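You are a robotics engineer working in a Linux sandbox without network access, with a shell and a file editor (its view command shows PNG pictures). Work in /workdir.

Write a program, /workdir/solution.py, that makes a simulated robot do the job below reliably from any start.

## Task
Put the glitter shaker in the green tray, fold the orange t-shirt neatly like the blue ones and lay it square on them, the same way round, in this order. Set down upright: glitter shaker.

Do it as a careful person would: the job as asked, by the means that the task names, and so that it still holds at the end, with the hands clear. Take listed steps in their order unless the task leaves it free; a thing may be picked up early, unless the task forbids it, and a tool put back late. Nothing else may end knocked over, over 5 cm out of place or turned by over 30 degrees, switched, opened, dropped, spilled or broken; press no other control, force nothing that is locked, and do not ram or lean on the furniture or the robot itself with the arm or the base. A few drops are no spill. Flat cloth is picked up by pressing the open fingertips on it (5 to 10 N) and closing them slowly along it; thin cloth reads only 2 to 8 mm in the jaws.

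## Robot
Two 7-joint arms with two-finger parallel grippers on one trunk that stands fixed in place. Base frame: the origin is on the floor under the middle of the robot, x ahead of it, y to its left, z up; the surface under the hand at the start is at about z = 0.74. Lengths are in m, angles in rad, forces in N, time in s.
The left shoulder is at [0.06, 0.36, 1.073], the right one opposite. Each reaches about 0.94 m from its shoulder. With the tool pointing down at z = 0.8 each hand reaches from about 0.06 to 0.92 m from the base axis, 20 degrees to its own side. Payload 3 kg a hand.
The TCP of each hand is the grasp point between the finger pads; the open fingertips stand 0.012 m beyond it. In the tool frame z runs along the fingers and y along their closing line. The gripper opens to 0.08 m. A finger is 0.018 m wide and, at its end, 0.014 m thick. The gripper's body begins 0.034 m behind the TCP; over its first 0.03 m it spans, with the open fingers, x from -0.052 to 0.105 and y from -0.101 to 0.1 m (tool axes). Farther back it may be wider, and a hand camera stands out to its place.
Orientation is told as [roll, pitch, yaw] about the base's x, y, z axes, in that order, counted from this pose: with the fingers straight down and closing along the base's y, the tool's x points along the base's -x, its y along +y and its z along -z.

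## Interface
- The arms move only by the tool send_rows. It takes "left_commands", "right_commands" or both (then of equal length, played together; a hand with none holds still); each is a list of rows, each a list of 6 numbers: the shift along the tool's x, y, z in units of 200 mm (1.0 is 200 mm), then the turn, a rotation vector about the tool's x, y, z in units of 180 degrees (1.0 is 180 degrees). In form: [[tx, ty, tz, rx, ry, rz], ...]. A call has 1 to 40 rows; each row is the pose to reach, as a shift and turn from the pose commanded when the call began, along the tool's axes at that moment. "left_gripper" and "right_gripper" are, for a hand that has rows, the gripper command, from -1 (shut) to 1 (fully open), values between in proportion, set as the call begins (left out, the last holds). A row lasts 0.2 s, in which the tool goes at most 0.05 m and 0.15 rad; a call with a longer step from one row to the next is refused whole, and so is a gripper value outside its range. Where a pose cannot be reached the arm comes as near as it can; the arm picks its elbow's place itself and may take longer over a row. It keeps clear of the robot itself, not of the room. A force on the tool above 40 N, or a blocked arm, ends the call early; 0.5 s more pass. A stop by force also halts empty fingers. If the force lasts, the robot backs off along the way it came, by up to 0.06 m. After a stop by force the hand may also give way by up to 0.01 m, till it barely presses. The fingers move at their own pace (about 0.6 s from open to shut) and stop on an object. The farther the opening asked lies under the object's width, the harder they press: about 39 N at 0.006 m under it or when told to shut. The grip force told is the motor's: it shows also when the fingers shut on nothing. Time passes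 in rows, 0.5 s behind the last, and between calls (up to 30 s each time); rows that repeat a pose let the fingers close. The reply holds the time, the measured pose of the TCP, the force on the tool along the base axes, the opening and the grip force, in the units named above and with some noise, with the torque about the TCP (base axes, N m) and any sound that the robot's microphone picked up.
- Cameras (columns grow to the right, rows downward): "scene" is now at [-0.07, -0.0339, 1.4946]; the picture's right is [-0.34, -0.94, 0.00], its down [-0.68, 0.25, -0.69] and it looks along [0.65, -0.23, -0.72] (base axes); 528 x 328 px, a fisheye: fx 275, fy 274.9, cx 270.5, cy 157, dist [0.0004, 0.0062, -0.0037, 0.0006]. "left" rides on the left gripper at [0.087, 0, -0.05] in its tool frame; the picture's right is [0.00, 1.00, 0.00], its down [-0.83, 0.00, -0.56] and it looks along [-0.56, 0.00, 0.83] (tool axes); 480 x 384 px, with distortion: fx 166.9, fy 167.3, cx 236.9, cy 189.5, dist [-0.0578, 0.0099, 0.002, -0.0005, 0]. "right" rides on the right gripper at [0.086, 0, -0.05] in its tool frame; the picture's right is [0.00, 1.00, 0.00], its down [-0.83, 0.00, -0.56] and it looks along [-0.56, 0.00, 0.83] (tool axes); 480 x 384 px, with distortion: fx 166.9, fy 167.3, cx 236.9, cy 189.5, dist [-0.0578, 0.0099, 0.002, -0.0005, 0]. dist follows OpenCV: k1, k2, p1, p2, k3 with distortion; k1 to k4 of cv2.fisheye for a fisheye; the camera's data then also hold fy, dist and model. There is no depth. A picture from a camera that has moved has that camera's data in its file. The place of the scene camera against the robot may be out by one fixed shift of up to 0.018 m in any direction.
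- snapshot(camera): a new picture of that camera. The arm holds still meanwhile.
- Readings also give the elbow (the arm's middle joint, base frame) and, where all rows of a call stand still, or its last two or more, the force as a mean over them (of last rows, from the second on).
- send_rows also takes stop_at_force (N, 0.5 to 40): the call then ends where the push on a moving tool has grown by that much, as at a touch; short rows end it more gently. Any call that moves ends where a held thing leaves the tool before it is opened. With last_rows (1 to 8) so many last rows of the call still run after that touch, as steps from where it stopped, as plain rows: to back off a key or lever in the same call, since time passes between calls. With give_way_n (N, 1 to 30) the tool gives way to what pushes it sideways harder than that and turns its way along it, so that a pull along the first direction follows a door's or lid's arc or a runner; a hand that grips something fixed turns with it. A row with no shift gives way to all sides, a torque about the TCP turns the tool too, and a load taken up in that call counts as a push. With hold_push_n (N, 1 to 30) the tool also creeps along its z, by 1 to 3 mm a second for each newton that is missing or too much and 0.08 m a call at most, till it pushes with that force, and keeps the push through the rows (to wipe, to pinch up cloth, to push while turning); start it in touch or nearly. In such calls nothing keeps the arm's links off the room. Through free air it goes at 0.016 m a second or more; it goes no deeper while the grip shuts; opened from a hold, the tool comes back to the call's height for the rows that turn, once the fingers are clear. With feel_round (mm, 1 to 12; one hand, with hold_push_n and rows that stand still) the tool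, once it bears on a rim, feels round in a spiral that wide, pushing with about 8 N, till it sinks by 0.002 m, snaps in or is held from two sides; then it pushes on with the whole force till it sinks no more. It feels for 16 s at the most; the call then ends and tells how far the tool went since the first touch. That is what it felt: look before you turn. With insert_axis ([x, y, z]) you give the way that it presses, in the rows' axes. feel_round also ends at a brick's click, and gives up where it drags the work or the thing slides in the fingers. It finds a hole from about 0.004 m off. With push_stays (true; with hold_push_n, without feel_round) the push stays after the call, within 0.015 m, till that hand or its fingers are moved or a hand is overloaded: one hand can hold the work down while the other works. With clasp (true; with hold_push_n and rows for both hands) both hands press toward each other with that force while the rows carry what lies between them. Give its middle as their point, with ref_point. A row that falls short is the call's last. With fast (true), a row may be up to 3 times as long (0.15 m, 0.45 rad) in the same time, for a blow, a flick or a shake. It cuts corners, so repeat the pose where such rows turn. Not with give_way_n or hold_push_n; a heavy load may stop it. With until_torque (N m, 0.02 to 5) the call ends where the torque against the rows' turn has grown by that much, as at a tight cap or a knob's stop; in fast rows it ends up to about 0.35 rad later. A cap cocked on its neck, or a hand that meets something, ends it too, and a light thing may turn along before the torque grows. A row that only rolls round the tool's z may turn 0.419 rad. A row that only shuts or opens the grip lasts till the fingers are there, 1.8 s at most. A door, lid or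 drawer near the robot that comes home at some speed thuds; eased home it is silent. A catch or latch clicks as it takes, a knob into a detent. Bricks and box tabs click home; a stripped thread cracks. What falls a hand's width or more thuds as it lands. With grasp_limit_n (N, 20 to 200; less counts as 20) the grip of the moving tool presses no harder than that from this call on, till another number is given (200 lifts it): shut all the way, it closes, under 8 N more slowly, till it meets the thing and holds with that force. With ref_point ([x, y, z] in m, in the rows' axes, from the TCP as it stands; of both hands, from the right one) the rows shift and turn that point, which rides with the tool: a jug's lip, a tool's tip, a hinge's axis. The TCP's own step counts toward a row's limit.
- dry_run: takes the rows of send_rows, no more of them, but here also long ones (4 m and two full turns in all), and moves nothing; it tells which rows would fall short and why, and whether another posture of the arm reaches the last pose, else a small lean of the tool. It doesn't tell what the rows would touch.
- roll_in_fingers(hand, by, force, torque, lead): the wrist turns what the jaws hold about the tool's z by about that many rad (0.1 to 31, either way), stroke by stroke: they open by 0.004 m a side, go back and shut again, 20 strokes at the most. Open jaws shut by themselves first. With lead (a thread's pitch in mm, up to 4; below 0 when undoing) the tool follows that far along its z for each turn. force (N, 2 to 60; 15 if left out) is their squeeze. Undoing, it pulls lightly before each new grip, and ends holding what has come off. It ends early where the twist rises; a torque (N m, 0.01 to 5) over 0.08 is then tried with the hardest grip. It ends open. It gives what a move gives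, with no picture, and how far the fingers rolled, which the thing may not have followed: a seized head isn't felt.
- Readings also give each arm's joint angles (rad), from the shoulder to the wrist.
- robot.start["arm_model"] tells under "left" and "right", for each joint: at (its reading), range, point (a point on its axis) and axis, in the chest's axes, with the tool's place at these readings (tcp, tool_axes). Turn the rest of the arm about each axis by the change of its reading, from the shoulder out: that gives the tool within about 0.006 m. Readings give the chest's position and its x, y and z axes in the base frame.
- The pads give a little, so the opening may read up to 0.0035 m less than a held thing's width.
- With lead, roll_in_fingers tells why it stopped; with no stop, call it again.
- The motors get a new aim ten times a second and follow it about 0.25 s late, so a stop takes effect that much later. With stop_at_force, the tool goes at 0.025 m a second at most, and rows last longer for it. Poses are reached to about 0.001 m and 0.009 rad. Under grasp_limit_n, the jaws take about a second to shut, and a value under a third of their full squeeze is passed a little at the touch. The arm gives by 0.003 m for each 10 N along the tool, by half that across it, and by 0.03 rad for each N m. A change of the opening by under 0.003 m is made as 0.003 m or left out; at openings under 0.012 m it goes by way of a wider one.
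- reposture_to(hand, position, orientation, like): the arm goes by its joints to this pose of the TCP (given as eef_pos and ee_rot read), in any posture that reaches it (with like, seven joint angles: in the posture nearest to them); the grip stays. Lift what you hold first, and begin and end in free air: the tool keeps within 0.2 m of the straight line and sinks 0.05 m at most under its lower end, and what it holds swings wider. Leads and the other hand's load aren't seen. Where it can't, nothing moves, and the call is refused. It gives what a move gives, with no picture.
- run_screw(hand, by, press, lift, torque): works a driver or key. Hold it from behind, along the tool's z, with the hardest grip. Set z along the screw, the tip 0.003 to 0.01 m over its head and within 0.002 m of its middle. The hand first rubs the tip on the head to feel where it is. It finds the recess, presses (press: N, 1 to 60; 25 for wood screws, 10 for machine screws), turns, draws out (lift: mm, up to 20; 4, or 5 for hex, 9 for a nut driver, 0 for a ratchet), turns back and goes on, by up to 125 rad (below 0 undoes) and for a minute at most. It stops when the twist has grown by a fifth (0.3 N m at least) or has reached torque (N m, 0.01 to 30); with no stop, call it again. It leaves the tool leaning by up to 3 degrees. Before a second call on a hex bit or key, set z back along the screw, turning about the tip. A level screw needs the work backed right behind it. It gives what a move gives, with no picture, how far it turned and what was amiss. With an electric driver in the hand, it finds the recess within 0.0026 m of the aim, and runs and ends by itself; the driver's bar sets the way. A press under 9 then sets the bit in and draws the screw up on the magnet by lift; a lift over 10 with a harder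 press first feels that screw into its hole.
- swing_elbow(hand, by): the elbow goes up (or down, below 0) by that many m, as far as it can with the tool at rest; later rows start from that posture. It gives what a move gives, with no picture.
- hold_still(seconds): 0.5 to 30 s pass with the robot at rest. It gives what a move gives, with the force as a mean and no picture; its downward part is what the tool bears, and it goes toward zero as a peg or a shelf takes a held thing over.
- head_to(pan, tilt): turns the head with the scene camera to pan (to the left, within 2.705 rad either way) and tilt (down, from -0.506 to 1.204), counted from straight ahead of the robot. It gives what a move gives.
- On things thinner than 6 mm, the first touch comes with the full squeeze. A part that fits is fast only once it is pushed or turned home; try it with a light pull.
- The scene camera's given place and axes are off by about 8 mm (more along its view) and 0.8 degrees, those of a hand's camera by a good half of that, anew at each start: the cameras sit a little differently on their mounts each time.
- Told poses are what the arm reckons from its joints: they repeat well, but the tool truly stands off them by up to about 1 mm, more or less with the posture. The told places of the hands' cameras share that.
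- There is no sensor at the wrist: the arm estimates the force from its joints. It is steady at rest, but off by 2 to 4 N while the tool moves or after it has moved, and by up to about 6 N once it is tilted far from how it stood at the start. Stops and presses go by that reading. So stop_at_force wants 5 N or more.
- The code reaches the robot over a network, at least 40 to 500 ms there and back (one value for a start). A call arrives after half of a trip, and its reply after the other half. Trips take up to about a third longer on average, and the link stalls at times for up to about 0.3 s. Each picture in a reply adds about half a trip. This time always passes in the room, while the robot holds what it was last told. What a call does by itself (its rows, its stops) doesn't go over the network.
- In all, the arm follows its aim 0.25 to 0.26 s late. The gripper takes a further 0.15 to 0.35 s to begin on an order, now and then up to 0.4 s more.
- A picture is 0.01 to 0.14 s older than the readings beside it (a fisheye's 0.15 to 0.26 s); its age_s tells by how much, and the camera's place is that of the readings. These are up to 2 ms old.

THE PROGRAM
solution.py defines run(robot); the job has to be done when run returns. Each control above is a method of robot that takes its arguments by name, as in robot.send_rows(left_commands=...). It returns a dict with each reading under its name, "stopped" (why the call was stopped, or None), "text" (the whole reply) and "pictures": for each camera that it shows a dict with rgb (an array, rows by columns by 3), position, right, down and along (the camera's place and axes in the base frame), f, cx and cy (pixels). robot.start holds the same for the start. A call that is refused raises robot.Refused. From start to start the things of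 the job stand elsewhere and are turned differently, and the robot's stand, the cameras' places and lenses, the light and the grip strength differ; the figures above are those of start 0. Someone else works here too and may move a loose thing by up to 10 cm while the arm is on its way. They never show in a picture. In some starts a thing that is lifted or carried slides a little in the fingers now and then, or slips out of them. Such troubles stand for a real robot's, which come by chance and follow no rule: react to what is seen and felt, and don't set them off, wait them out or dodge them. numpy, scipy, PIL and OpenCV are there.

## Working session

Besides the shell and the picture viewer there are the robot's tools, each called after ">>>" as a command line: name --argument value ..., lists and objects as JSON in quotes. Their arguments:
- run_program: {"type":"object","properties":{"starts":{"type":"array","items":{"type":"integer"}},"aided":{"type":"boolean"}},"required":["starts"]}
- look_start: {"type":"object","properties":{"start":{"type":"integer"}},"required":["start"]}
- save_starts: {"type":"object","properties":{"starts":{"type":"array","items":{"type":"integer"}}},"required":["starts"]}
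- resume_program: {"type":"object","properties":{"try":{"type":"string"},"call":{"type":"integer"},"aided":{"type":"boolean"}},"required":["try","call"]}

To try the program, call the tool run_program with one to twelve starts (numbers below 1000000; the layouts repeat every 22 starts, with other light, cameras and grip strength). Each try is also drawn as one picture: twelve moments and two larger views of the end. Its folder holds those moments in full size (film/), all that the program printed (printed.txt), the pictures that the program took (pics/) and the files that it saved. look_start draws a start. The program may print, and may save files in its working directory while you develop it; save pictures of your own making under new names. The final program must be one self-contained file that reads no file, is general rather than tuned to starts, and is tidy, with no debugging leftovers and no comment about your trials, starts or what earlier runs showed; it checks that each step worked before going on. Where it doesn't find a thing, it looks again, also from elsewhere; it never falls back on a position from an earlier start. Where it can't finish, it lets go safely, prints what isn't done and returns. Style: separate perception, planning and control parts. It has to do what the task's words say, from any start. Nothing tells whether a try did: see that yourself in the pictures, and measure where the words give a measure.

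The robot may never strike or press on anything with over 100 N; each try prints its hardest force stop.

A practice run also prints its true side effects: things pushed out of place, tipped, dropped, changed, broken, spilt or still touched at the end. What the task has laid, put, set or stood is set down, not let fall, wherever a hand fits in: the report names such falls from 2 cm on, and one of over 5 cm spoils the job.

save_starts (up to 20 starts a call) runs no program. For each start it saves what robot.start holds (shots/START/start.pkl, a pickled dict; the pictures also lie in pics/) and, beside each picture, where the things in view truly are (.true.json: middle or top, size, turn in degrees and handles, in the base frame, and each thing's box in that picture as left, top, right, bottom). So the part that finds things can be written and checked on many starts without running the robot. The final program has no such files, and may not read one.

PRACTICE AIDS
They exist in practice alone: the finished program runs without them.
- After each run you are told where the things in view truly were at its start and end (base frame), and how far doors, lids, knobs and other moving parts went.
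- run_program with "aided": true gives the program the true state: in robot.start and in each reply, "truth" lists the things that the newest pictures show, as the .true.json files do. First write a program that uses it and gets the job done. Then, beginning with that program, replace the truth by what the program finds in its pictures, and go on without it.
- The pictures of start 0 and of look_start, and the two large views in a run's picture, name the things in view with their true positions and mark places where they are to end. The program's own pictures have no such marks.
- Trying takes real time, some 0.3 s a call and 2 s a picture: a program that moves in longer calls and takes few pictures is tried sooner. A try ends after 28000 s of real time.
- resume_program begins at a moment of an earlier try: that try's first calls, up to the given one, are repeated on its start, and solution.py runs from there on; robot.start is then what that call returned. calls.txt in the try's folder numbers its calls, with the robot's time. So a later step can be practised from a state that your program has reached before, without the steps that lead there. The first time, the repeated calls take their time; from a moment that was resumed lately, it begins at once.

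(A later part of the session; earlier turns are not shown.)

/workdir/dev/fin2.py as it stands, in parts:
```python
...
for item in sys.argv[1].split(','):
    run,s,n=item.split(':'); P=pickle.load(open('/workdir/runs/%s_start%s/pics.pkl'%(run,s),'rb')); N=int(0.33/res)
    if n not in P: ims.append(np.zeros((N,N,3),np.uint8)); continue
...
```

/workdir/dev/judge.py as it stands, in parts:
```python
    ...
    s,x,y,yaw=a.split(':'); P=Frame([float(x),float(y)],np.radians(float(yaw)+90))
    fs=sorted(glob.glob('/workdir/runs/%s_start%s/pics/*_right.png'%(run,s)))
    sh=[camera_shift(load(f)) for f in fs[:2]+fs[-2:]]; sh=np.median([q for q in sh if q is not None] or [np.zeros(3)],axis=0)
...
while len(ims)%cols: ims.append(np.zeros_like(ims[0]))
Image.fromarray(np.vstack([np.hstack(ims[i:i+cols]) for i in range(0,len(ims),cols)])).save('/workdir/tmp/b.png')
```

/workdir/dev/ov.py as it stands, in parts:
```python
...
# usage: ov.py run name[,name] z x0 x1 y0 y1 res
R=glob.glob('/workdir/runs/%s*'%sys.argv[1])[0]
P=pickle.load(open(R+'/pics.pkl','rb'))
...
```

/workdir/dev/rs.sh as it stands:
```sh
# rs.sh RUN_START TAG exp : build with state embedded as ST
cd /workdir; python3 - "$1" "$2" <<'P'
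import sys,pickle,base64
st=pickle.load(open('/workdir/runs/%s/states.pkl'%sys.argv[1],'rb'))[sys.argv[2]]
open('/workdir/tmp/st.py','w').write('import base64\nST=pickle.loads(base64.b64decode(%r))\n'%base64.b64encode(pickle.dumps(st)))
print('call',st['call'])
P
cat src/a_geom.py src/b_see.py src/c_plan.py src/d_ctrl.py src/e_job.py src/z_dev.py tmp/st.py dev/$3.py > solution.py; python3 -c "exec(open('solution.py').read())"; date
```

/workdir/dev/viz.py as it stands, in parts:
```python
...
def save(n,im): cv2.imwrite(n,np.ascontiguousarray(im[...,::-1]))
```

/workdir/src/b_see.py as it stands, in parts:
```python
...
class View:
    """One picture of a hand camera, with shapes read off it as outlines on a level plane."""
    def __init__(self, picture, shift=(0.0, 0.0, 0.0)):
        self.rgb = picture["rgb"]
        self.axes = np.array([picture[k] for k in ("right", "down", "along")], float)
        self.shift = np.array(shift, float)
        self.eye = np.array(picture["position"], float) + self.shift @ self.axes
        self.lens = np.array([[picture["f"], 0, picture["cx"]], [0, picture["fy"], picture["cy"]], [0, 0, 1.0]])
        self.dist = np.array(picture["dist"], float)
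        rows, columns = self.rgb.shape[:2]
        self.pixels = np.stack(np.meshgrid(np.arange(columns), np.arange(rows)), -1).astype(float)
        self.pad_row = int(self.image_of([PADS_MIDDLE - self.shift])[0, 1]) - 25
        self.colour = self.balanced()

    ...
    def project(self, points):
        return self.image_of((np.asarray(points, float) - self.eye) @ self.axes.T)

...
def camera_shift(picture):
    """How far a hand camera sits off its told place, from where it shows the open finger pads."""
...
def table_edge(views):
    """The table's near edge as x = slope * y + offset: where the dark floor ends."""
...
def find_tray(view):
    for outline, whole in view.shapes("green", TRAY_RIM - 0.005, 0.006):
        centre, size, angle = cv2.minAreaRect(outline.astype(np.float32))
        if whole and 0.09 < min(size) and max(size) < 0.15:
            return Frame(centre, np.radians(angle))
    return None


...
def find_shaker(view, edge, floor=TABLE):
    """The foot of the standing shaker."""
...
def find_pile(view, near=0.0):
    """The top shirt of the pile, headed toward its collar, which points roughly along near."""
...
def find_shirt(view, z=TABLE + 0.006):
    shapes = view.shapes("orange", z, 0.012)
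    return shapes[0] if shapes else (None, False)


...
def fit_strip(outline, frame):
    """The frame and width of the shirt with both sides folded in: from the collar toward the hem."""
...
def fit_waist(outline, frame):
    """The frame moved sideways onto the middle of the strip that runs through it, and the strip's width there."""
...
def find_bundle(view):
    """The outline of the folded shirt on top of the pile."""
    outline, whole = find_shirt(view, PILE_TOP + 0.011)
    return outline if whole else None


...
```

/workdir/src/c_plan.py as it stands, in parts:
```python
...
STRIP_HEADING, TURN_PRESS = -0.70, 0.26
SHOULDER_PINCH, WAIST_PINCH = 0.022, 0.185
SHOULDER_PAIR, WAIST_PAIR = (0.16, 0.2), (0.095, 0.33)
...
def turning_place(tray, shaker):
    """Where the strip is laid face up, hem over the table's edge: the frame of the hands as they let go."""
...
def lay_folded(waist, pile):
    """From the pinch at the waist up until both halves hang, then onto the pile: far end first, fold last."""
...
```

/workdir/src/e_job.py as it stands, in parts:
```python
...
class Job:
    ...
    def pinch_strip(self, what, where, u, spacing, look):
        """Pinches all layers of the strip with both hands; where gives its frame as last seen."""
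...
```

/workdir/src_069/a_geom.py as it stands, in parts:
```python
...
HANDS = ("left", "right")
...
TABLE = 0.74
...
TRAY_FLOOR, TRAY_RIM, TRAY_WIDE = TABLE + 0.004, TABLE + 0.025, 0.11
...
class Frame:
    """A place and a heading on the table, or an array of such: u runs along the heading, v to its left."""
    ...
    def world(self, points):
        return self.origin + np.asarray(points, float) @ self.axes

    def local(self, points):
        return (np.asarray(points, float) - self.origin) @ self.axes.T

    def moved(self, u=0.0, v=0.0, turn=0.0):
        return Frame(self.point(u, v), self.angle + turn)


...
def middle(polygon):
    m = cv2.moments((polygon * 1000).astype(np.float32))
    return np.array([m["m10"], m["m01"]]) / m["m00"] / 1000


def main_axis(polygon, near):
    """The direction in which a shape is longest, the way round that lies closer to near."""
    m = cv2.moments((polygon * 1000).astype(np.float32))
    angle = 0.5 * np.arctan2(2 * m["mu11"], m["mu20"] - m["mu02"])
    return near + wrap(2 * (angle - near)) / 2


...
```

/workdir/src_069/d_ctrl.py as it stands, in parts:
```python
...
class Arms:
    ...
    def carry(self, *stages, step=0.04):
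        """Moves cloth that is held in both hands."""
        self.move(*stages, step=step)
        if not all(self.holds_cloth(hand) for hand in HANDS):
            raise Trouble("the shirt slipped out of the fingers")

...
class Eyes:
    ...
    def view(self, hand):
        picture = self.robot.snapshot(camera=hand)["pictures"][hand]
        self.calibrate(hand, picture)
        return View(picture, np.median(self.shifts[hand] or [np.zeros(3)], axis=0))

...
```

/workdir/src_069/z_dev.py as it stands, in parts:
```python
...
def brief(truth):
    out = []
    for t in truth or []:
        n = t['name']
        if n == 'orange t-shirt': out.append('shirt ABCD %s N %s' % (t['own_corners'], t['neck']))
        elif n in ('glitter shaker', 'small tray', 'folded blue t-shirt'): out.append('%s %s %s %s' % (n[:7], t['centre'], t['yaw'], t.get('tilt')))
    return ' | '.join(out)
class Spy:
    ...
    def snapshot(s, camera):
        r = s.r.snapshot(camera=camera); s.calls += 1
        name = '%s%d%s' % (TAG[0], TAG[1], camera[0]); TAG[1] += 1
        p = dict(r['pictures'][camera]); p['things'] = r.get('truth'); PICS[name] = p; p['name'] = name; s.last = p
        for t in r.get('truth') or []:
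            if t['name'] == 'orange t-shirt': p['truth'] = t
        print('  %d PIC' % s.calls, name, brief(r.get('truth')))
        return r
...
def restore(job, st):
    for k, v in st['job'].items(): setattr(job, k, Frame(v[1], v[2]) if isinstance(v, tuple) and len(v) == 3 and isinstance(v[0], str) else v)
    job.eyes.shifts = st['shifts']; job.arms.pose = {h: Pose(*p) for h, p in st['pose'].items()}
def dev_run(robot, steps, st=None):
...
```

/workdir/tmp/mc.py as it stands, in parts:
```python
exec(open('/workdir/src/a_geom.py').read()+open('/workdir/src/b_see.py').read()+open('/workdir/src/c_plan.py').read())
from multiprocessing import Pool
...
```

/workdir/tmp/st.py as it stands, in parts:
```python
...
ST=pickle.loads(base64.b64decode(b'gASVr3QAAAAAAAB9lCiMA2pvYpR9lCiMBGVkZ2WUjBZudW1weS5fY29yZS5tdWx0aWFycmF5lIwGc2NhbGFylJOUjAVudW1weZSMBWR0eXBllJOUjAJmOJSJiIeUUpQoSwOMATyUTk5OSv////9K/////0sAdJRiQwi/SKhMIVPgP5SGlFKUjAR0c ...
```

```bash
cd /workdir; cat > dev/faceup.py <<'E'
# faceup.py RUN ... : stick-out of the face-up strip
exec(open('/workdir/src/a_geom.py').read()+open('/workdir/src/b_see.py').read())
import sys,glob,json
from PIL import Image
def load(f):
    d=json.load(open(f[:-4]+'.json')); d['rgb']=np.array(Image.open(f).convert('RGB')); return d
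ims=[]; res=0.0016
for run in sys.argv[1:]:
  for d in sorted(glob.glob('/workdir/runs/%s*'%run)):
    fs=sorted(glob.glob(d+'/pics/*_left.png'))
    sh=[camera_shift(load(f)) for f in fs[:2]]; sh=np.median([q for q in sh if q is not None] or [np.zeros(3)],axis=0)
    for f in fs[::-1]:
        p=load(f)
        if abs(p['position'][2]-1.09)>0.003: continue
        v=View(p,sh); o=find_shirt(v,TABLE+0.009)[0]
        if o is None: continue
        top=o[o[:,0]>o[:,0].max()-0.02]
        if o[:,0].max()<0.86: break
        try: F,w=fit_waist(o,Frame([o[:,0].max()-0.21,np.median(o[(o[:,0]>0.62)&(o[:,0]<0.75),1])],0.0))
        except Exception as e: print(d,e); break
        q=F.local(o); q=q[q[:,0]>0.03]
        print(d[14:],'w %.0f ang %.1f  left %.0f right %.0f  end %.0f'%(w*1000,np.degrees(F.angle),q[:,1].max()*1000-w*500,-q[:,1].min()*1000-w*500,q[:,0].max()*1000))
        U,V=np.meshgrid(0.24-np.arange(170)*res,0.16-np.arange(200)*res,indexing='ij'); W=F.world(np.stack([U,V],-1).reshape(-1,2))
        px=v.project(np.c_[W,np.full(len(W),TABLE+0.009)]).reshape(170,200,2).astype(np.float32)
        im=cv2.remap(v.rgb,px[...,0],px[...,1],cv2.INTER_CUBIC); im=np.clip(im*(200/np.percentile(im,90)),0,255).astype(np.uint8).copy()
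        cv2.putText(im,d[14:].replace('start',''),(2,12),0,0.4,(0,0,0),1); ims.append(im)
        break
cols=8
while len(ims)%cols: ims.append(np.zeros_like(ims[0]))
Image.fromarray(np.vstack([np.hstack(ims[i:i+cols]) for i in range(0,len(ims),cols)])).save('/workdir/tmp/b.png')
E
python3 dev/faceup.py 060 062 063 069
```

```text
/workdir/runs/060_start12 an edge is not where it should be
060_start13 w 181 ang 4.5  left 18 right -1  end 207
060_start14 w 192 ang 1.5  left 30 right -4  end 211
060_start15 w 182 ang 3.1  left 29 right 2  end 212
/workdir/runs/060_start16 an edge is not where it should be
/workdir/runs/060_start17 an edge is not where it should be
/workdir/runs/060_start18 an edge is not where it should be
060_start19 w 180 ang 3.4  left 30 right -1  end 213
/workdir/runs/060_start20 an edge is not where it should be
/workdir/runs/060_start21 an edge is not where it should be
060_start3 w 183 ang 1.2  left 2 right 4  end 211
/workdir/runs/060_start5 an edge is not where it should be
062_start11 w 190 ang 4.2  left 6 right -2  end 215
062_start12 w 188 ang 4.5  left 26 right -1  end 207
/workdir/runs/062_start14 an edge is not where it should be
062_start15 w 191 ang 0.0  left 45 right -3  end 211
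062_start16 w 184 ang 1.6  left 34 right 13  end 208
/workdir/runs/062_start17 an edge is not where it should be
/workdir/runs/062_start2 an edge is not where it should be
/workdir/runs/062_start21 an edge is not where it should be
/workdir/runs/062_start3 an edge is not where it should be
062_start4 w 188 ang 1.2  left 36 right -2  end 210
/workdir/runs/062_start8 an edge is not where it should be
062_start9 w 190 ang 0.4  left 36 right -3  end 211
063_start220 w 185 ang 2.4  left 26 right -2  end 209
/workdir/runs/063_start221 an edge is not where it should be
063_start222 w 182 ang 4.5  left 15 right -1  end 208
063_start223 w 188 ang 3.7  left 29 right -5  end 211
063_start224 w 186 ang 1.4  left 35 right -2  end 210
/workdir/runs/063_start225 an edge is not where it should be
/workdir/runs/063_start226 an edge is not where it should be
/workdir/runs/063_start227 an edge is not where it should be
/workdir/runs/063_start228 an edge is not where it should be
063_start229 w 201 ang 3.0  left 30 right -2  end 208
/workdir/runs/063_start230 an edge is not where it should be
/workdir/runs/063_start231 an edge is not where it should be
069_start232 w 185 ang 3.4  left 29 right 2  end 213
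/workdir/runs/069_start233 an edge is not where it should be
/workdir/runs/069_start234 an edge is not where it should be
/workdir/runs/069_start235 an edge is not where it should be
/workdir/runs/069_start236 an edge is not where it should be
/workdir/runs/069_start237 an edge is not where it should be
/workdir/runs/069_start238 an edge is not where it should be
/workdir/runs/069_start239 an edge is not where it should be
/workdir/runs/069_start240 an edge is not where it should be
069_start241 w 186 ang 0.7  left 19 right 5  end 211
069_start242 w 187 ang 4.2  left 31 right -1  end 207
069_start243 w 193 ang 4.0  left 25 right 22  end 207
```

View /workdir/tmp/b.png

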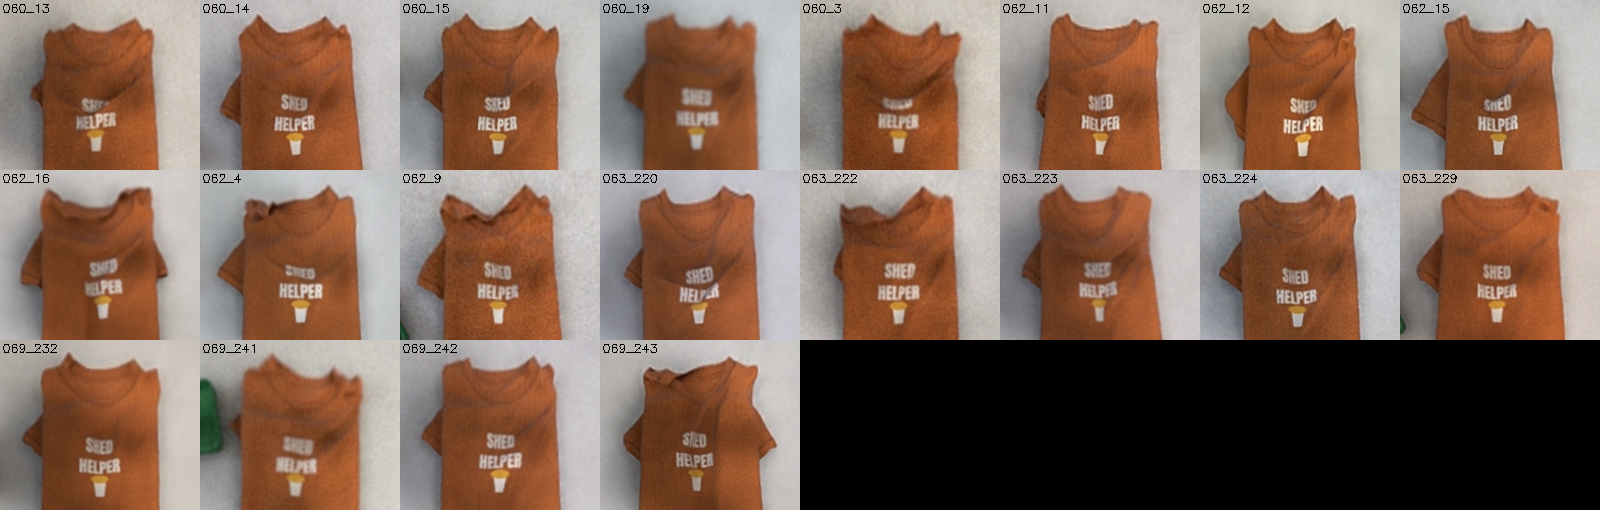

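```bash
cd /workdir; python3 - <<'E'
s=open('dev/faceup.py').read()
s=s.replace("np.median(o[(o[:,0]>0.62)&(o[:,0]<0.75),1])","(lambda y:(y.min()+y.max())/2)(o[(o[:,0]>0.62)&(o[:,0]<0.70),1])")
open('dev/faceup.py','w').write(s)
E
python3 dev/faceup.py 060 062 063 069 | awk '{printf "%s %s %s %s %s | ", $1,$3,$5,$7,$9; if (NR%4==0) print ""}'
```

```text
060_start12 186 3.3 18 -2 | 060_start13 181 4.5 18 -1 | 060_start14 189 4.6 29 -2 | 060_start15 182 3.0 30 1 | 
060_start16 184 2.5 16 5 | 060_start17 183 2.6 20 4 | 060_start18 182 2.2 24 5 | 060_start19 180 3.4 30 -1 | 
060_start20 192 -2.5 32 16 | 060_start21 182 3.3 21 9 | 060_start3 183 1.2 2 4 | 060_start5 192 1.8 4 22 | 
062_start11 190 4.2 6 -2 | 062_start12 187 4.6 26 -1 | 062_start14 190 4.6 12 -1 | 062_start15 189 4.6 41 2 | 
062_start16 184 2.3 33 14 | 062_start17 184 2.5 16 -2 | 062_start2 176 2.7 19 -0 | 062_start21 185 4.6 35 -1 | 
062_start3 180 1.8 10 -1 | 062_start4 185 2.9 37 -0 | 062_start8 185 2.7 17 -1 | 062_start9 188 4.6 32 1 | 
063_start220 183 4.1 26 -1 | 063_start221 190 3.1 11 3 | 063_start222 182 4.5 15 -1 | 063_start223 188 4.6 28 -4 | 
063_start224 183 3.8 34 3 | 063_start225 186 4.6 20 -3 | 063_start226 177 1.7 28 13 | 063_start227 188 4.0 8 -2 | 
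063_start228 180 3.5 27 2 | 063_start229 201 3.5 30 -2 | 063_start230 183 1.5 4 4 | 063_start231 187 4.4 20 0 | 
069_start232 185 3.4 29 2 | 069_start233 192 2.7 22 1 | 069_start234 188 1.5 0 4 | 069_start235 184 3.0 4 -1 | 
069_start236 180 1.4 11 3 | 069_start237 188 2.1 22 0 | 069_start238 187 1.5 13 -1 | 069_start239 188 -3.6 24 18 | 
069_start240 180 4.1 11 3 | 069_start241 186 0.7 19 5 | 069_start242 187 4.1 31 -1 | 069_start243 193 4.0 25 22 | 
```

View /workdir/tmp/b.png

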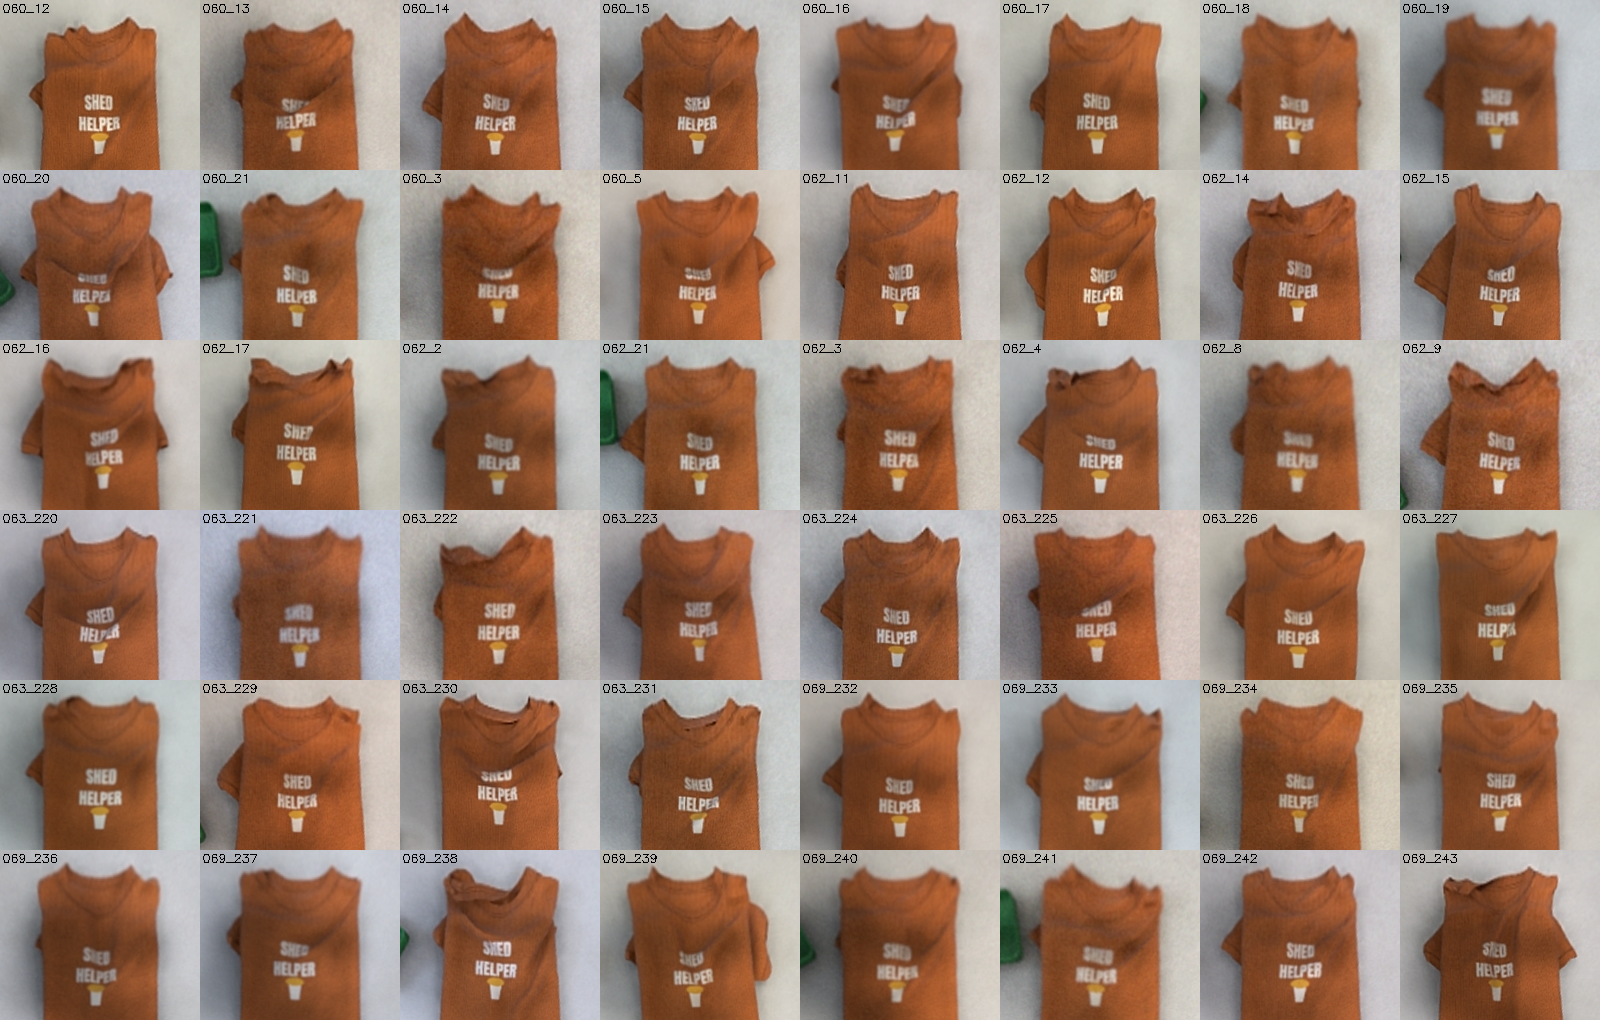

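```bash
cd /workdir; cat > tmp/q.py <<'E'
exec(open('/workdir/src/a_geom.py').read())
import pickle,glob
for d in sorted(glob.glob('runs/060*')+glob.glob('runs/062*')):
    P=pickle.load(open(d+'/pics.pkl','rb')); S=pickle.load(open(d+'/states.pkl','rb'))
    out=d[5:].replace('start','')
    try:
        st=S['g']['job']['strip']; F=Frame(st[1],st[2]); k=[k for k in P if k.startswith('f')][-1]; t=P[k]['truth']; c=np.array(t['own_corners'])
        out+='  down C %s D %s'%tuple((F.local(c[i,:2])*1000).round().astype(int).tolist() for i in (2,3))
        st=S['h']['job']['waist']; F=Frame(st[1],st[2]); k=[k for k in P if k.startswith('g')][-1]; t=P[k]['truth']; c=np.array(t['own_corners'])
        out+='  up C %s D %s'%tuple((F.local(c[i,:2])*1000).round().astype(int).tolist() for i in (2,3))
        k=[k for k in P if k.startswith('l')][-1]; t=P[k]['truth']; F=Frame(*P[k]['pile']); c=np.array(t['own_corners'])
        out+='  end C %s D %s'%tuple((F.local(c[i,:2])*1000).round().astype(int).tolist() for i in (2,3))
    except Exception as e: out+=repr(e)
    print(out)
E
python3 tmp/q.py
```

```text
060_12  down C [117, 8] D [111, 62]  up C [148, -27] D [141, 114]  end C [78, -29] D [81, 33]
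060_13  down C [111, 49] D [129, 69]  up C [114, 29] D [126, 112]  end C [56, 19] D [76, 47]
060_14  down C [122, 29] D [124, 76]  up C [117, 33] D [110, 129]  end C [63, -23] D [63, -17]
060_15  down C [100, 35] D [115, 55]  up C [128, -59] D [130, 122]  end C [100, -126] D [82, 28]
060_16  down C [90, 44] D [121, 63]  up C [124, -82] D [147, 109]  end C [66, -90] D [83, -4]
060_17  down C [90, 43] D [137, 72]  up C [145, 41] D [108, 114]  end C [77, 14] D [77, 16]
060_18  down C [113, 28] D [121, 76]  up C [114, -76] D [129, 120]  end C [70, 9] D [78, 35]
060_19  down C [97, 54] D [120, 62]  up C [112, 29] D [119, 125]  end C [37, -3] D [78, 39]
060_20  down C [105, 40] D [112, 72]  up C [116, -112] D [138, 124]  end C [65, -13] D [84, 19]
060_21  down C [102, 43] D [134, 66]  up C [144, 31] D [144, 113]  end C [96, -2] D [90, 25]
060_3  down C [95, 41] D [119, 68]  up C [111, -65] D [130, 74]  end C [78, -43] D [79, 26]
060_5  down C [99, 40] D [119, 81]  up C [128, -115] D [147, 78]  end C [48, -1] D [69, 30]
062_11  down C [117, 20] D [133, 57]  up C [145, -45] D [114, 110]IndexError('list index out of range')
062_12  down C [111, 64] D [115, 35]  up C [118, 50] D [106, 113]IndexError('list index out of range')
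062_14  down C [103, 38] D [117, 45]  up C [116, 42] D [119, 96]IndexError('list index out of range')
062_15  down C [117, 7] D [110, 62]  up C [118, -64] D [109, 143]IndexError('list index out of range')
062_16  down C [101, 11] D [128, 57]  up C [107, -106] D [102, 130]IndexError('list index out of range')
062_17  down C [111, 28] D [132, 72]  up C [125, 22] D [113, 110]IndexError('list index out of range')
062_2  down C [104, 56] D [111, 63]  up C [134, 60] D [120, 114]IndexError('list index out of range')
062_21  down C [101, 48] D [126, 70]  up C [137, 49] D [123, 131]IndexError('list index out of range')
062_3  down C [116, 35] D [117, 68]  up C [121, 34] D [121, 101]IndexError('list index out of range')
062_4  down C [111, 43] D [121, 45]  up C [126, 44] D [124, 134]IndexError('list index out of range')
062_8  down C [106, 57] D [114, 61]  up C [102, 39] D [115, 116]IndexError('list index out of range')
062_9  down C [106, 31] D [120, 69]  up C [120, 28] D [119, 133]IndexError('list index out of range')
```

```bash
cd /workdir; cat > dev/laid.py <<'E'
# laid.py RUN ... : bundle against the pile as seen right after laying, and at the end against that first look
exec(open('/workdir/src/a_geom.py').read()+open('/workdir/src/b_see.py').read())
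import sys,glob,json
from PIL import Image
def load(f):
    d=json.load(open(f[:-4]+'.json')); d['rgb']=np.array(Image.open(f).convert('RGB')); return d
ims=[]; res=0.0016; N=200; R=[]
for run in sys.argv[1:]:
  for d in sorted(glob.glob('/workdir/runs/%s*'%run)):
    fs=sorted(glob.glob(d+'/pics/*_right.png'))
    sh=[camera_shift(load(f)) for f in fs[:2]+fs[-3:]]; sh=np.median([q for q in sh if q is not None] or [np.zeros(3)],axis=0)
    pile=None; home=None
    for f in fs[4:]:
        p=load(f)
        if p['position'][2]<1.05: continue
        v=View(p,sh)
        try: q=find_pile(v, 0.0 if pile is None else pile.angle+0.3)
        except Trouble: q=None
        if q is not None: pile=q; home=home or q; continue
        o=find_bundle(v)
        if o is None or pile is None: continue
        p=pile.local(o)*1000
        w=lambda lo,hi:(lambda q:(q.min(),q.max()))(p[(p[:,0]>lo)&(p[:,0]<hi),1])
        r=[np.degrees(home.angle),np.degrees(pile.angle),*pile.origin*1000,p[:,0].min(),p[:,0].max(),*w(-100,-70),*w(-20,20),*w(60,100)]; R.append(r)
        print('%-9s home %4.0f pile %4.0f (%4.0f %4.0f) u %4.0f %4.0f fold %4.0f %4.0f mid %4.0f %4.0f collar %4.0f %4.0f'%(d[14:].replace('start',''),*r))
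        g=(np.arange(N)-N/2)*res; U,V=np.meshgrid(-g,-g,indexing='ij'); W=pile.world(np.stack([U,V],-1).reshape(-1,2))
        px=v.project(np.c_[W,np.full(len(W),0.79)]).reshape(N,N,2).astype(np.float32)
        im=cv2.remap(v.rgb,px[...,0],px[...,1],cv2.INTER_CUBIC); im=np.clip(im*(190/np.percentile(im,90)),0,255).astype(np.uint8).copy()
        h=N//2; cv2.rectangle(im,(h-int(0.1075/res),h-int(0.122/res)),(h+int(0.1075/res),h+int(0.122/res)),(0,255,255),1)
        cv2.putText(im,d[14:].replace('start',''),(2,12),0,0.4,(0,0,0),1); ims.append(im)
        break
print(np.mean(R,0).round(1)); print(np.std(R,0).round(1))
cols=8
while len(ims)%cols: ims.append(np.zeros_like(ims[0]))
Image.fromarray(np.vstack([np.hstack(ims[i:i+cols]) for i in range(0,len(ims),cols)])).save('/workdir/tmp/b.png')
E
python3 dev/laid.py 060 063 069
```

```text
060_12    home   -7 pile   35 ( 701 -220) u -122  128 fold -101   98 mid -102  107 collar -105  122
060_13    home  -12 pile   33 ( 686 -230) u -126  120 fold  -92   96 mid -101  106 collar -110  113
060_14    home    0 pile   35 ( 694 -227) u -128  122 fold -105   91 mid -114   92 collar -123   94
060_15    home   19 pile   26 ( 648 -234) u -122  127 fold -108   93 mid -120  103 collar -110  119
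060_16    home  -15 pile   38 ( 731 -213) u -124  124 fold  -96   96 mid -104  104 collar -103  116
060_17    home  -15 pile   31 ( 708 -192) u -126  125 fold  -95   94 mid -110   99 collar -115  109
060_18    home   -6 pile   26 ( 645 -246) u -126  121 fold  -92  101 mid -102  117 collar -109  118
060_19    home  -23 pile   32 ( 698 -231) u -125  122 fold  -99   90 mid -106   94 collar -118   99
060_20    home  -21 pile   30 ( 663 -265) u -129  120 fold  -91   97 mid  -93  101 collar  -99  110
060_21    home   -1 pile   40 ( 709 -257) u -124  122 fold  -94   96 mid -104  105 collar -113  115
060_3     home   -4 pile   40 ( 718 -202) u -125  124 fold  -91   94 mid  -97  106 collar -105  118
060_5     home    2 pile   43 ( 726 -201) u -123  119 fold  -91  106 mid -100  110 collar -112  118
063_220   home   -3 pile   30 ( 659 -233) u -127  118 fold  -93   99 mid -103   94 collar -102   97
063_221   home    6 pile   25 ( 656 -215) u -130  124 fold  -97  101 mid -108  106 collar -105  112
063_222   home    7 pile   30 ( 665 -230) u -122  121 fold  -96   93 mid -106   96 collar -107  101
063_223   home   -3 pile   41 ( 723 -219) u -128  117 fold -100   97 mid -108  101 collar -109  101
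063_224   home   29 pile   35 ( 646 -244) u -124  117 fold  -97   91 mid -107   93 collar -112   94
063_225   home    2 pile   42 ( 735 -217) u -127  106 fold  -95   97 mid -103  101 collar -112  105
063_226   home  -17 pile   27 ( 689 -192) u -124  121 fold  -94   87 mid -110   94 collar -108  100
063_227   home   -2 pile   30 ( 661 -229) u -123  116 fold  -90   98 mid -113  100 collar -113  100
063_228   home   11 pile   17 ( 619 -223) u -128  124 fold  -86   95 mid  -94  101 collar -100  105
063_229   home   28 pile   26 ( 627 -260) u -128  117 fold -101  102 mid -103  109 collar -100  112
063_230   home    1 pile   41 ( 697 -240) u -122  122 fold  -92   95 mid -101   96 collar -105  101
063_231   home    8 pile   17 ( 623 -227) u -128  128 fold  -95   96 mid -108  100 collar -106  102
069_232   home   -8 pile   39 ( 699 -205) u -126  128 fold  -90   99 mid -100  104 collar -112  110
069_233   home  -12 pile   34 ( 692 -198) u -122  112 fold  -98   96 mid -112   97 collar -114   99
069_234   home    1 pile   32 ( 689 -197) u -127  117 fold -101   97 mid -111  104 collar -107  106
069_235   home   20 pile   25 ( 646 -215) u -130  122 fold  -90   98 mid  -96  100 collar  -98  104
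069_236   home  -15 pile   38 ( 730 -204) u -127  122 fold  -91   93 mid -100  100 collar -106  107
069_237   home  -15 pile   38 ( 705 -208) u -127  117 fold  -98   96 mid -111  103 collar -121  109
069_238   home   -7 pile   22 ( 646 -209) u -129  121 fold -101   96 mid -106   96 collar -109   98
069_239   home  -24 pile   37 ( 697 -201) u -129  123 fold  -99   94 mid -116  102 collar -131  108
069_240   home  -22 pile   37 ( 662 -255) u -125  122 fold  -93   90 mid -112   92 collar -118   95
069_241   home   -1 pile   38 ( 706 -240) u -121  130 fold  -96   98 mid -105   98 collar -110  101
069_242   home   -3 pile   32 ( 653 -241) u -130  118 fold  -99   94 mid -103   96 collar -102   99
069_243   home    6 pile   25 ( 651 -215) u -125  117 fold  -97   99 mid -100  105 collar  -98  107
[  -2.7   32.4  680.6 -223.2 -125.9  121.   -95.8   96.  -105.3  100.8
 -109.   106.3]
[13.1  6.6 32.5 19.6  2.6  4.6  4.7  3.7  6.1  5.4  7.1  7.7]
```

View /workdir/tmp/b.png

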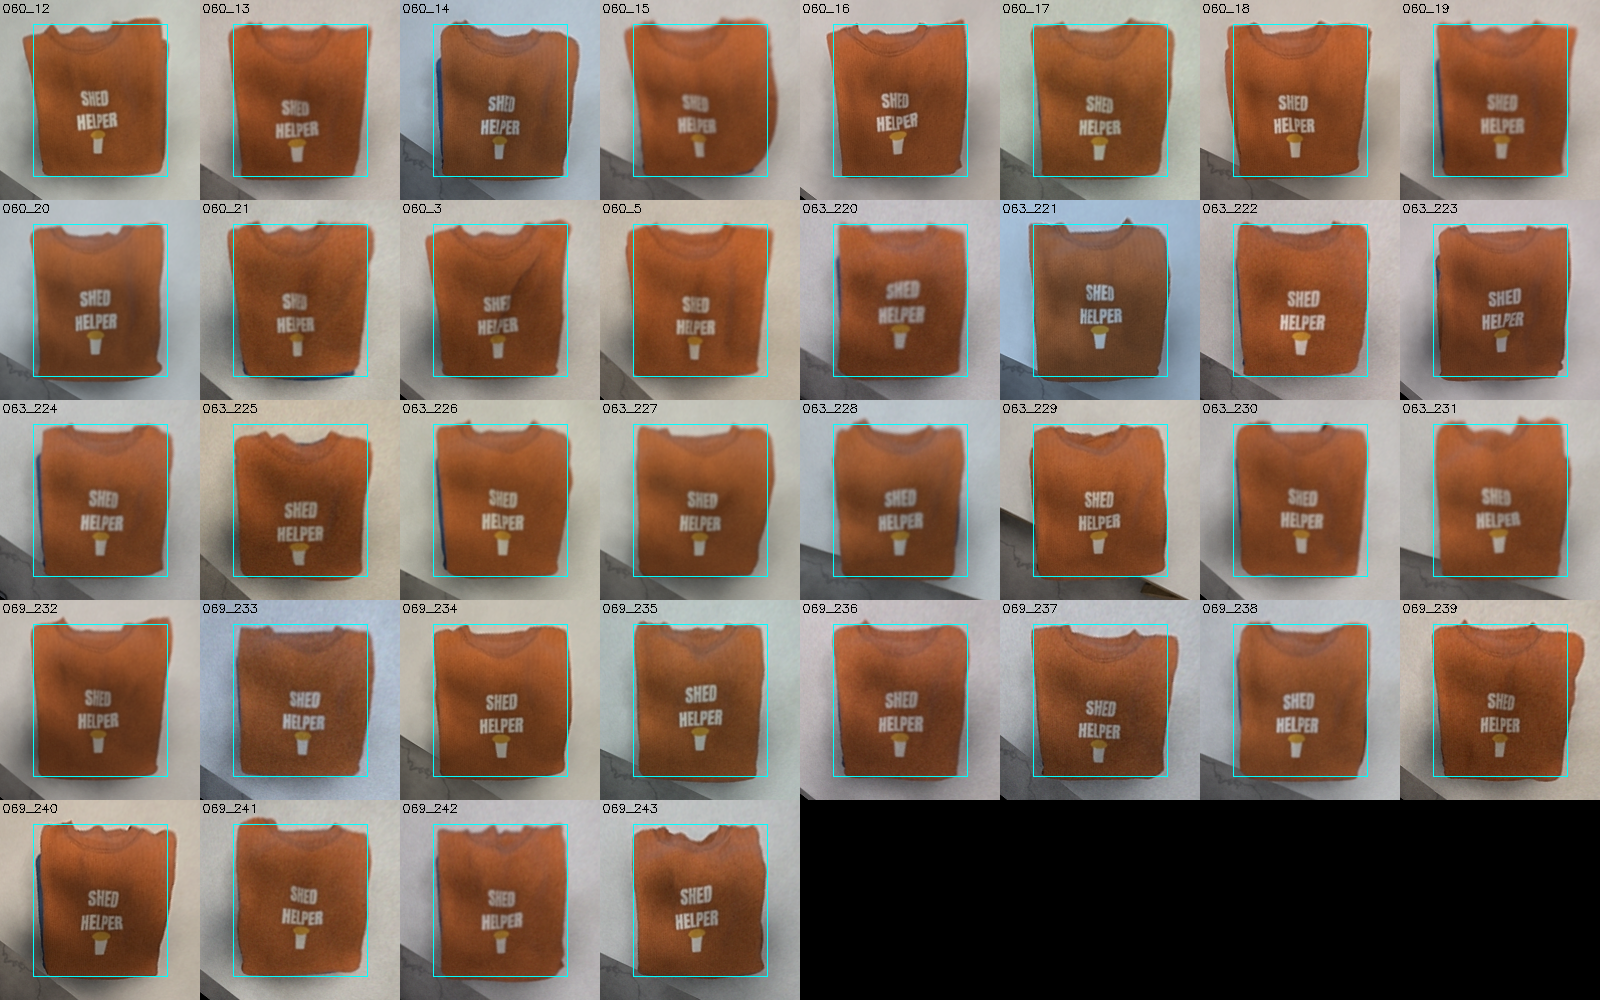

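```bash
cd /workdir; for d in runs/060_* runs/068_*; do echo $d; grep '^bundle' $d/log.txt | cut -c1-150; done 2>/dev/null | head -70
```

```text
runs/060_start12
bundle [[105, 123], [-112, 89], [-111, -96], [125, -90]] neck [122, 26] top 0.813 home [-70, 245] 42
bundle [[-111, 88], [-111, -97], [124, -93], [106, 119]] neck [122, 23] top 0.813 home [-9, 8] 0
runs/060_start13
bundle [[113, 108], [-112, 96], [-116, -81], [101, -111]] neck [122, 13] top 0.815 home [-65, 267] 46
bundle [[-111, 96], [-117, -82], [101, -115], [115, 106]] neck [123, 9] top 0.815 home [-13, 9] 3
runs/060_start14
bundle [[121, 89], [-108, 90], [-113, -95], [103, -126]] neck [118, 1] top 0.818 home [-93, 278] 35
bundle [[-107, 88], [-112, -98], [104, -128], [122, 85]] neck [119, -2] top 0.818 home [-15, 7] -3
runs/060_start15
bundle [[111, 117], [-112, 89], [-99, -95], [95, -137]] neck [124, 18] top 0.814 home [-107, 263] 8
bundle [[111, 116], [-111, 88], [-98, -96], [95, -136]] neck [123, 17] top 0.814 home [-2, 4] -3
runs/060_start16
bundle [[118, 113], [-113, 92], [-102, -97], [115, -99]] neck [122, 16] top 0.814 home [-52, 180] 53
bundle [[-112, 86], [-107, -103], [113, -109], [120, 101]] neck [121, 3] top 0.814 home [-9, 5] 4
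runs/060_start17
bundle [[114, 108], [-111, 94], [-106, -93], [112, -117]] neck [122, 3] top 0.815 home [-51, 233] 47
bundle [[-110, 93], [-106, -95], [112, -120], [114, 105]] neck [122, 0] top 0.816 home [-10, 7] 4
runs/060_start18
bundle [[115, 114], [-118, 93], [-104, -92], [111, -101]] neck [123, 22] top 0.811 home [-38, 228] 31
bundle [[-115, 93], [-106, -93], [108, -108], [118, 107]] neck [123, 15] top 0.811 home [-8, 9] -2
runs/060_start19
bundle [[119, 98], [-108, 90], [-112, -96], [101, -114]] neck [120, -4] top 0.818 home [-43, 253] 55
bundle [[-108, 89], [-110, -99], [103, -114], [119, 98]] neck [122, -4] top 0.818 home [-6, 8] 7
runs/060_start20
bundle [[121, 107], [-110, 99], [-109, -94], [113, -99]] neck [121, 8] top 0.818 home [-46, 261] 52
bundle [[-109, 98], [-109, -96], [113, -100], [122, 105]] neck [122, 7] top 0.818 home [-8, 7] 8
runs/060_start21
bundle [[122, 116], [-110, 82], [-95, -90], [123, -111]] neck [136, 16] top 0.816 home [-85, 214] 41
bundle [[123, 113], [-110, 83], [-96, -89], [121, -113]] neck [135, 14] top 0.816 home [-15, 7] -2
runs/060_start3
bundle [[113, 118], [-110, 93], [-115, -87], [108, -104]] neck [120, 8] top 0.816 home [-89, 261] 45
bundle [[-107, 91], [-115, -88], [107, -110], [116, 113]] neck [121, 2] top 0.815 home [-4, 7] 0
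runs/060_start5
bundle [[113, 114], [-109, 110], [-110, -87], [107, -106]] neck [116, 14] top 0.817 home [-95, 225] 42
bundle [[114, 112], [-108, 110], [-105, -92], [107, -107]] neck [117, 13] top 0.817 home [-12, 7] -2
runs/068_start1
runs/068_start10
runs/068_start12
bundle [[119, 99], [-114, 90], [-110, -85], [104, -115]] neck [109, -3] top 0.822 home [-40, 188] 59
bundle [[-111, 84], [-115, -92], [97, -129], [122, 84]] neck [108, -18] top 0.821 home [-7, 3] 4
runs/068_start13
bundle [[112, 109], [-123, 86], [-111, -90], [115, -92]] neck [119, 11] top 0.818 home [-86, 216] 69
bundle [[-120, 83], [-113, -93], [113, -100], [116, 102]] neck [120, 3] top 0.818 home [-9, -9] 18
runs/068_start14
bundle [[103, 96], [-124, 82], [-120, -91], [91, -101]] neck [103, 3] top 0.822 home [-60, 248] 53
bundle [[-123, 80], [-124, -93], [88, -109], [104, 88]] neck [103, -5] top 0.822 home [-2, 4] 0
runs/068_start2
runs/068_start21
bundle [[122, 82], [-115, 84], [-110, -92], [105, -108]] neck [110, -12] top 0.823 home [-45, 180] 56
bundle [[-114, 78], [-116, -98], [99, -123], [123, 68]] neck [108, -26] top 0.823 home [-7, 3] 1
runs/068_start4
runs/068_start7
bundle [[115, 116], [-114, 94], [-116, -94], [117, -109]] neck [125, 0] top 0.821 home [-43, 168] 52
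bundle [[-112, 90], [-117, -97], [117, -114], [118, 112]] neck [126, -6] top 0.821 home [-6, 10] 3
runs/068_start8
```

```bash
cd /workdir; cat > dev/mkst.py <<'E'
# mkst.py RUN_START : states.pkl for an unaided try, rebuilt from its pictures (tags g, h, i, k)
exec(open('/workdir/src/a_geom.py').read()+open('/workdir/src/b_see.py').read()+open('/workdir/src/c_plan.py').read())
import sys,glob,json,pickle
from PIL import Image
def load(f):
    d=json.load(open(f[:-4]+'.json')); d['rgb']=np.array(Image.open(f).convert('RGB')); return d
d='/workdir/runs/'+sys.argv[1]
snaps=[int(l.split()[0]) for l in open(d+'/calls.txt') if 'snapshot' in l]
fs=[f for f in sorted(glob.glob(d+'/pics/*.png')) if not f.split('/')[-1].startswith('000')]
assert len(snaps)==len(fs),(len(snaps),len(fs))
sh={}
for h in HANDS:
    q=[camera_shift(load(f)) for f in sorted(glob.glob(d+'/pics/*_%s.png'%h))[:2]]; sh[h]=[x for x in q if x is not None]
V=lambda f: View(load(f),np.median(sh[f.split('_')[-1][:-4]],axis=0))
F=lambda f:('F',f.origin,f.angle)
edge=table_edge([V(fs[0]),V(fs[1])])[1]
job=dict(edge=edge,obstacles=[],laden=False); states={}
def keep(tag,call): states[tag]=dict(job=dict(job),shifts=sh,pose={},call=call); print(tag,call)
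high=[(c,f) for c,f in zip(snaps,fs) if f.endswith('left.png') and abs(load(f)['position'][2]-1.09)<0.003]
tf=[f for f in fs if f.endswith('left.png') and abs(load(f)['position'][2]-1.02)<0.003][0]
tray=find_tray(V(tf)); shaker=find_shaker(V(tf),edge,TRAY_FLOOR); job.update(tray=F(tray),shaker=shaker)
c,f=high[-2]; o=find_shirt(V(f),TABLE+0.009)[0]; a=main_axis(o,STRIP_HEADING); g=Frame(middle(o),a); g=g.moved(g.local(o)[:,0].min()+0.02)
job['strip']=F(fit_strip(o,g)[0]); keep('g',c)
c,f=high[-1]; job['waist']=F(fit_waist(find_shirt(V(f),TABLE+0.009)[0],turning_place(tray,shaker).moved(-WAIST_PINCH))[0]); keep('h',c)
pile=None
for c2,f in zip(snaps,fs):
    if c2<=c or not f.endswith('right.png'): continue
    q=find_pile(V(f),0.0 if pile is None else pile.angle+0.3)
    if q is None:
        job['laden']=True; keep('k',c2); break
    if pile is None: job['pile_home']=F(q)
    pile=q; job['pile']=F(q); keep('i',c2)
pickle.dump(states,open(d+'/states.pkl','wb'))
E
python3 dev/mkst.py 069_start239
cat > dev/t20.py <<'E'
def tr(job, tag):
    job.arms.robot.snapshot('scene')
def hang(job):
    arms = job.arms
    job.pinch_strip("the waist", lambda: job.waist, 0.0, WAIST_PAIR, job.see_waist)
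    rise, lay = lay_folded(job.waist, job.pile)
    arms.carry(*rise[:1]); job.eyes.view('right'); tr(job, 0)
    arms.carry(*rise[1:3]); job.eyes.view('right'); job.eyes.view('left'); tr(job, 0)
    arms.carry(*rise[3:]); job.eyes.view('right'); job.eyes.view('left'); tr(job, 0)
    for st in lay:
        arms.carry(st, step=0.025); job.eyes.view('right')
def run(robot):
    dev_run(robot, [('i', hang)], ST)
E
bash dev/rs.sh 069_start239 i t20
```

```text
g 80
h 91
i 94
i 100
k 113
call 100
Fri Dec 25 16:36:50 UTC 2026
```

>>> resume_program --try "069_start239" --call 100 --aided true

```text
start 239: the program ran to its end; ended at 221 s after 0 calls; force stops 0; side effects: hs pile was pushed out of place; picture: runs/070_start239/film.png
truly, at the start (base frame, m): glitter shaker middle [0.66, -0.283, 0.766], turned 158.0 degrees; green tray top [0.773, 0.348, 0.744], turned -77.0 degrees; orange t-shirt middle [0.781, 0.059, 0.75], its own corners (two of the hem, then the upper outer ends) [[0.717, 0.152, 0.767], [0.696, 0.111, 0.742], [0.779, 0.243, 0.758], [0.755, -0.212, 0.741]], the middle of its top edge [0.752, -0.022, 0.772], 42% lying open; small tray middle [0.773, 0.348, 0.752], turned -77.0 degrees
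truly, at the end (base frame, m): glitter shaker middle [0.765, 0.345, 0.77], turned 158.0 degrees; green tray top [0.773, 0.348, 0.744], turned -77.0 degrees; orange t-shirt middle [0.68, 0.088, 0.741], its own corners (two of the hem, then the upper outer ends) [[0.51, 0.098, 0.661], [0.49, 0.016, 0.665], [0.778, -0.017, 0.741], [0.77, 0.206, 0.742]], the middle of its top edge [0.886, 0.102, 0.742], 44% lying open; folded blue t-shirt middle [0.695, -0.199, 0.771], turned -53.0 degrees; folded blue t-shirt middle [0.705, -0.198, 0.75], turned -56.0 degrees; small tray middle [0.773, 0.348, 0.752], turned -77.0 degrees
FAIL i KeyError('left')
```

```bash
cd /workdir; sed -i "s/job.arms.pose = {h: Pose(\*p) for h, p in st\['pose'\].items()}/job.arms.pose.update({h: Pose(*p) for h, p in st['pose'].items()})/" src/z_dev.py; grep -n "arms.pose" src/z_dev.py; bash dev/rs.sh 069_start239 i t20
```

```text
48:    return dict(job=d, shifts=job.eyes.shifts, pose={h: (p.place, p.yaw, p.lean) for h, p in job.arms.pose.items()})
51:    job.eyes.shifts = st['shifts']; job.arms.pose.update({h: Pose(*p) for h, p in st['pose'].items()})
call 100
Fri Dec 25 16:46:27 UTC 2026
```

>>> resume_program --try "069_start239" --call 100 --aided true

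```text
start 239: the program ran to its end; ended at 252 s after 26 calls; force stops 0; side effects: hs pile was pushed out of place; hs tee is still touched; picture: runs/071_start239/film.png
truly, at the start (base frame, m): glitter shaker middle [0.66, -0.283, 0.766], turned 158.0 degrees; green tray top [0.773, 0.348, 0.744], turned -77.0 degrees; orange t-shirt middle [0.781, 0.059, 0.75], its own corners (two of the hem, then the upper outer ends) [[0.717, 0.152, 0.767], [0.696, 0.111, 0.742], [0.779, 0.243, 0.758], [0.755, -0.212, 0.741]], the middle of its top edge [0.752, -0.022, 0.772], 42% lying open; small tray middle [0.773, 0.348, 0.752], turned -77.0 degrees
truly, at the end (base frame, m): orange t-shirt middle [0.697, -0.209, 0.795], its own corners (two of the hem, then the upper outer ends) [[0.753, -0.118, 0.787], [0.799, -0.231, 0.786], [0.813, -0.232, 0.786], [0.73, -0.155, 0.795]], the middle of its top edge [0.794, -0.133, 0.782], 27% lying open; folded blue t-shirt middle [0.695, -0.199, 0.771], turned -53.0 degrees; folded blue t-shirt middle [0.705, -0.198, 0.75], turned -56.0 degrees
DONE
```

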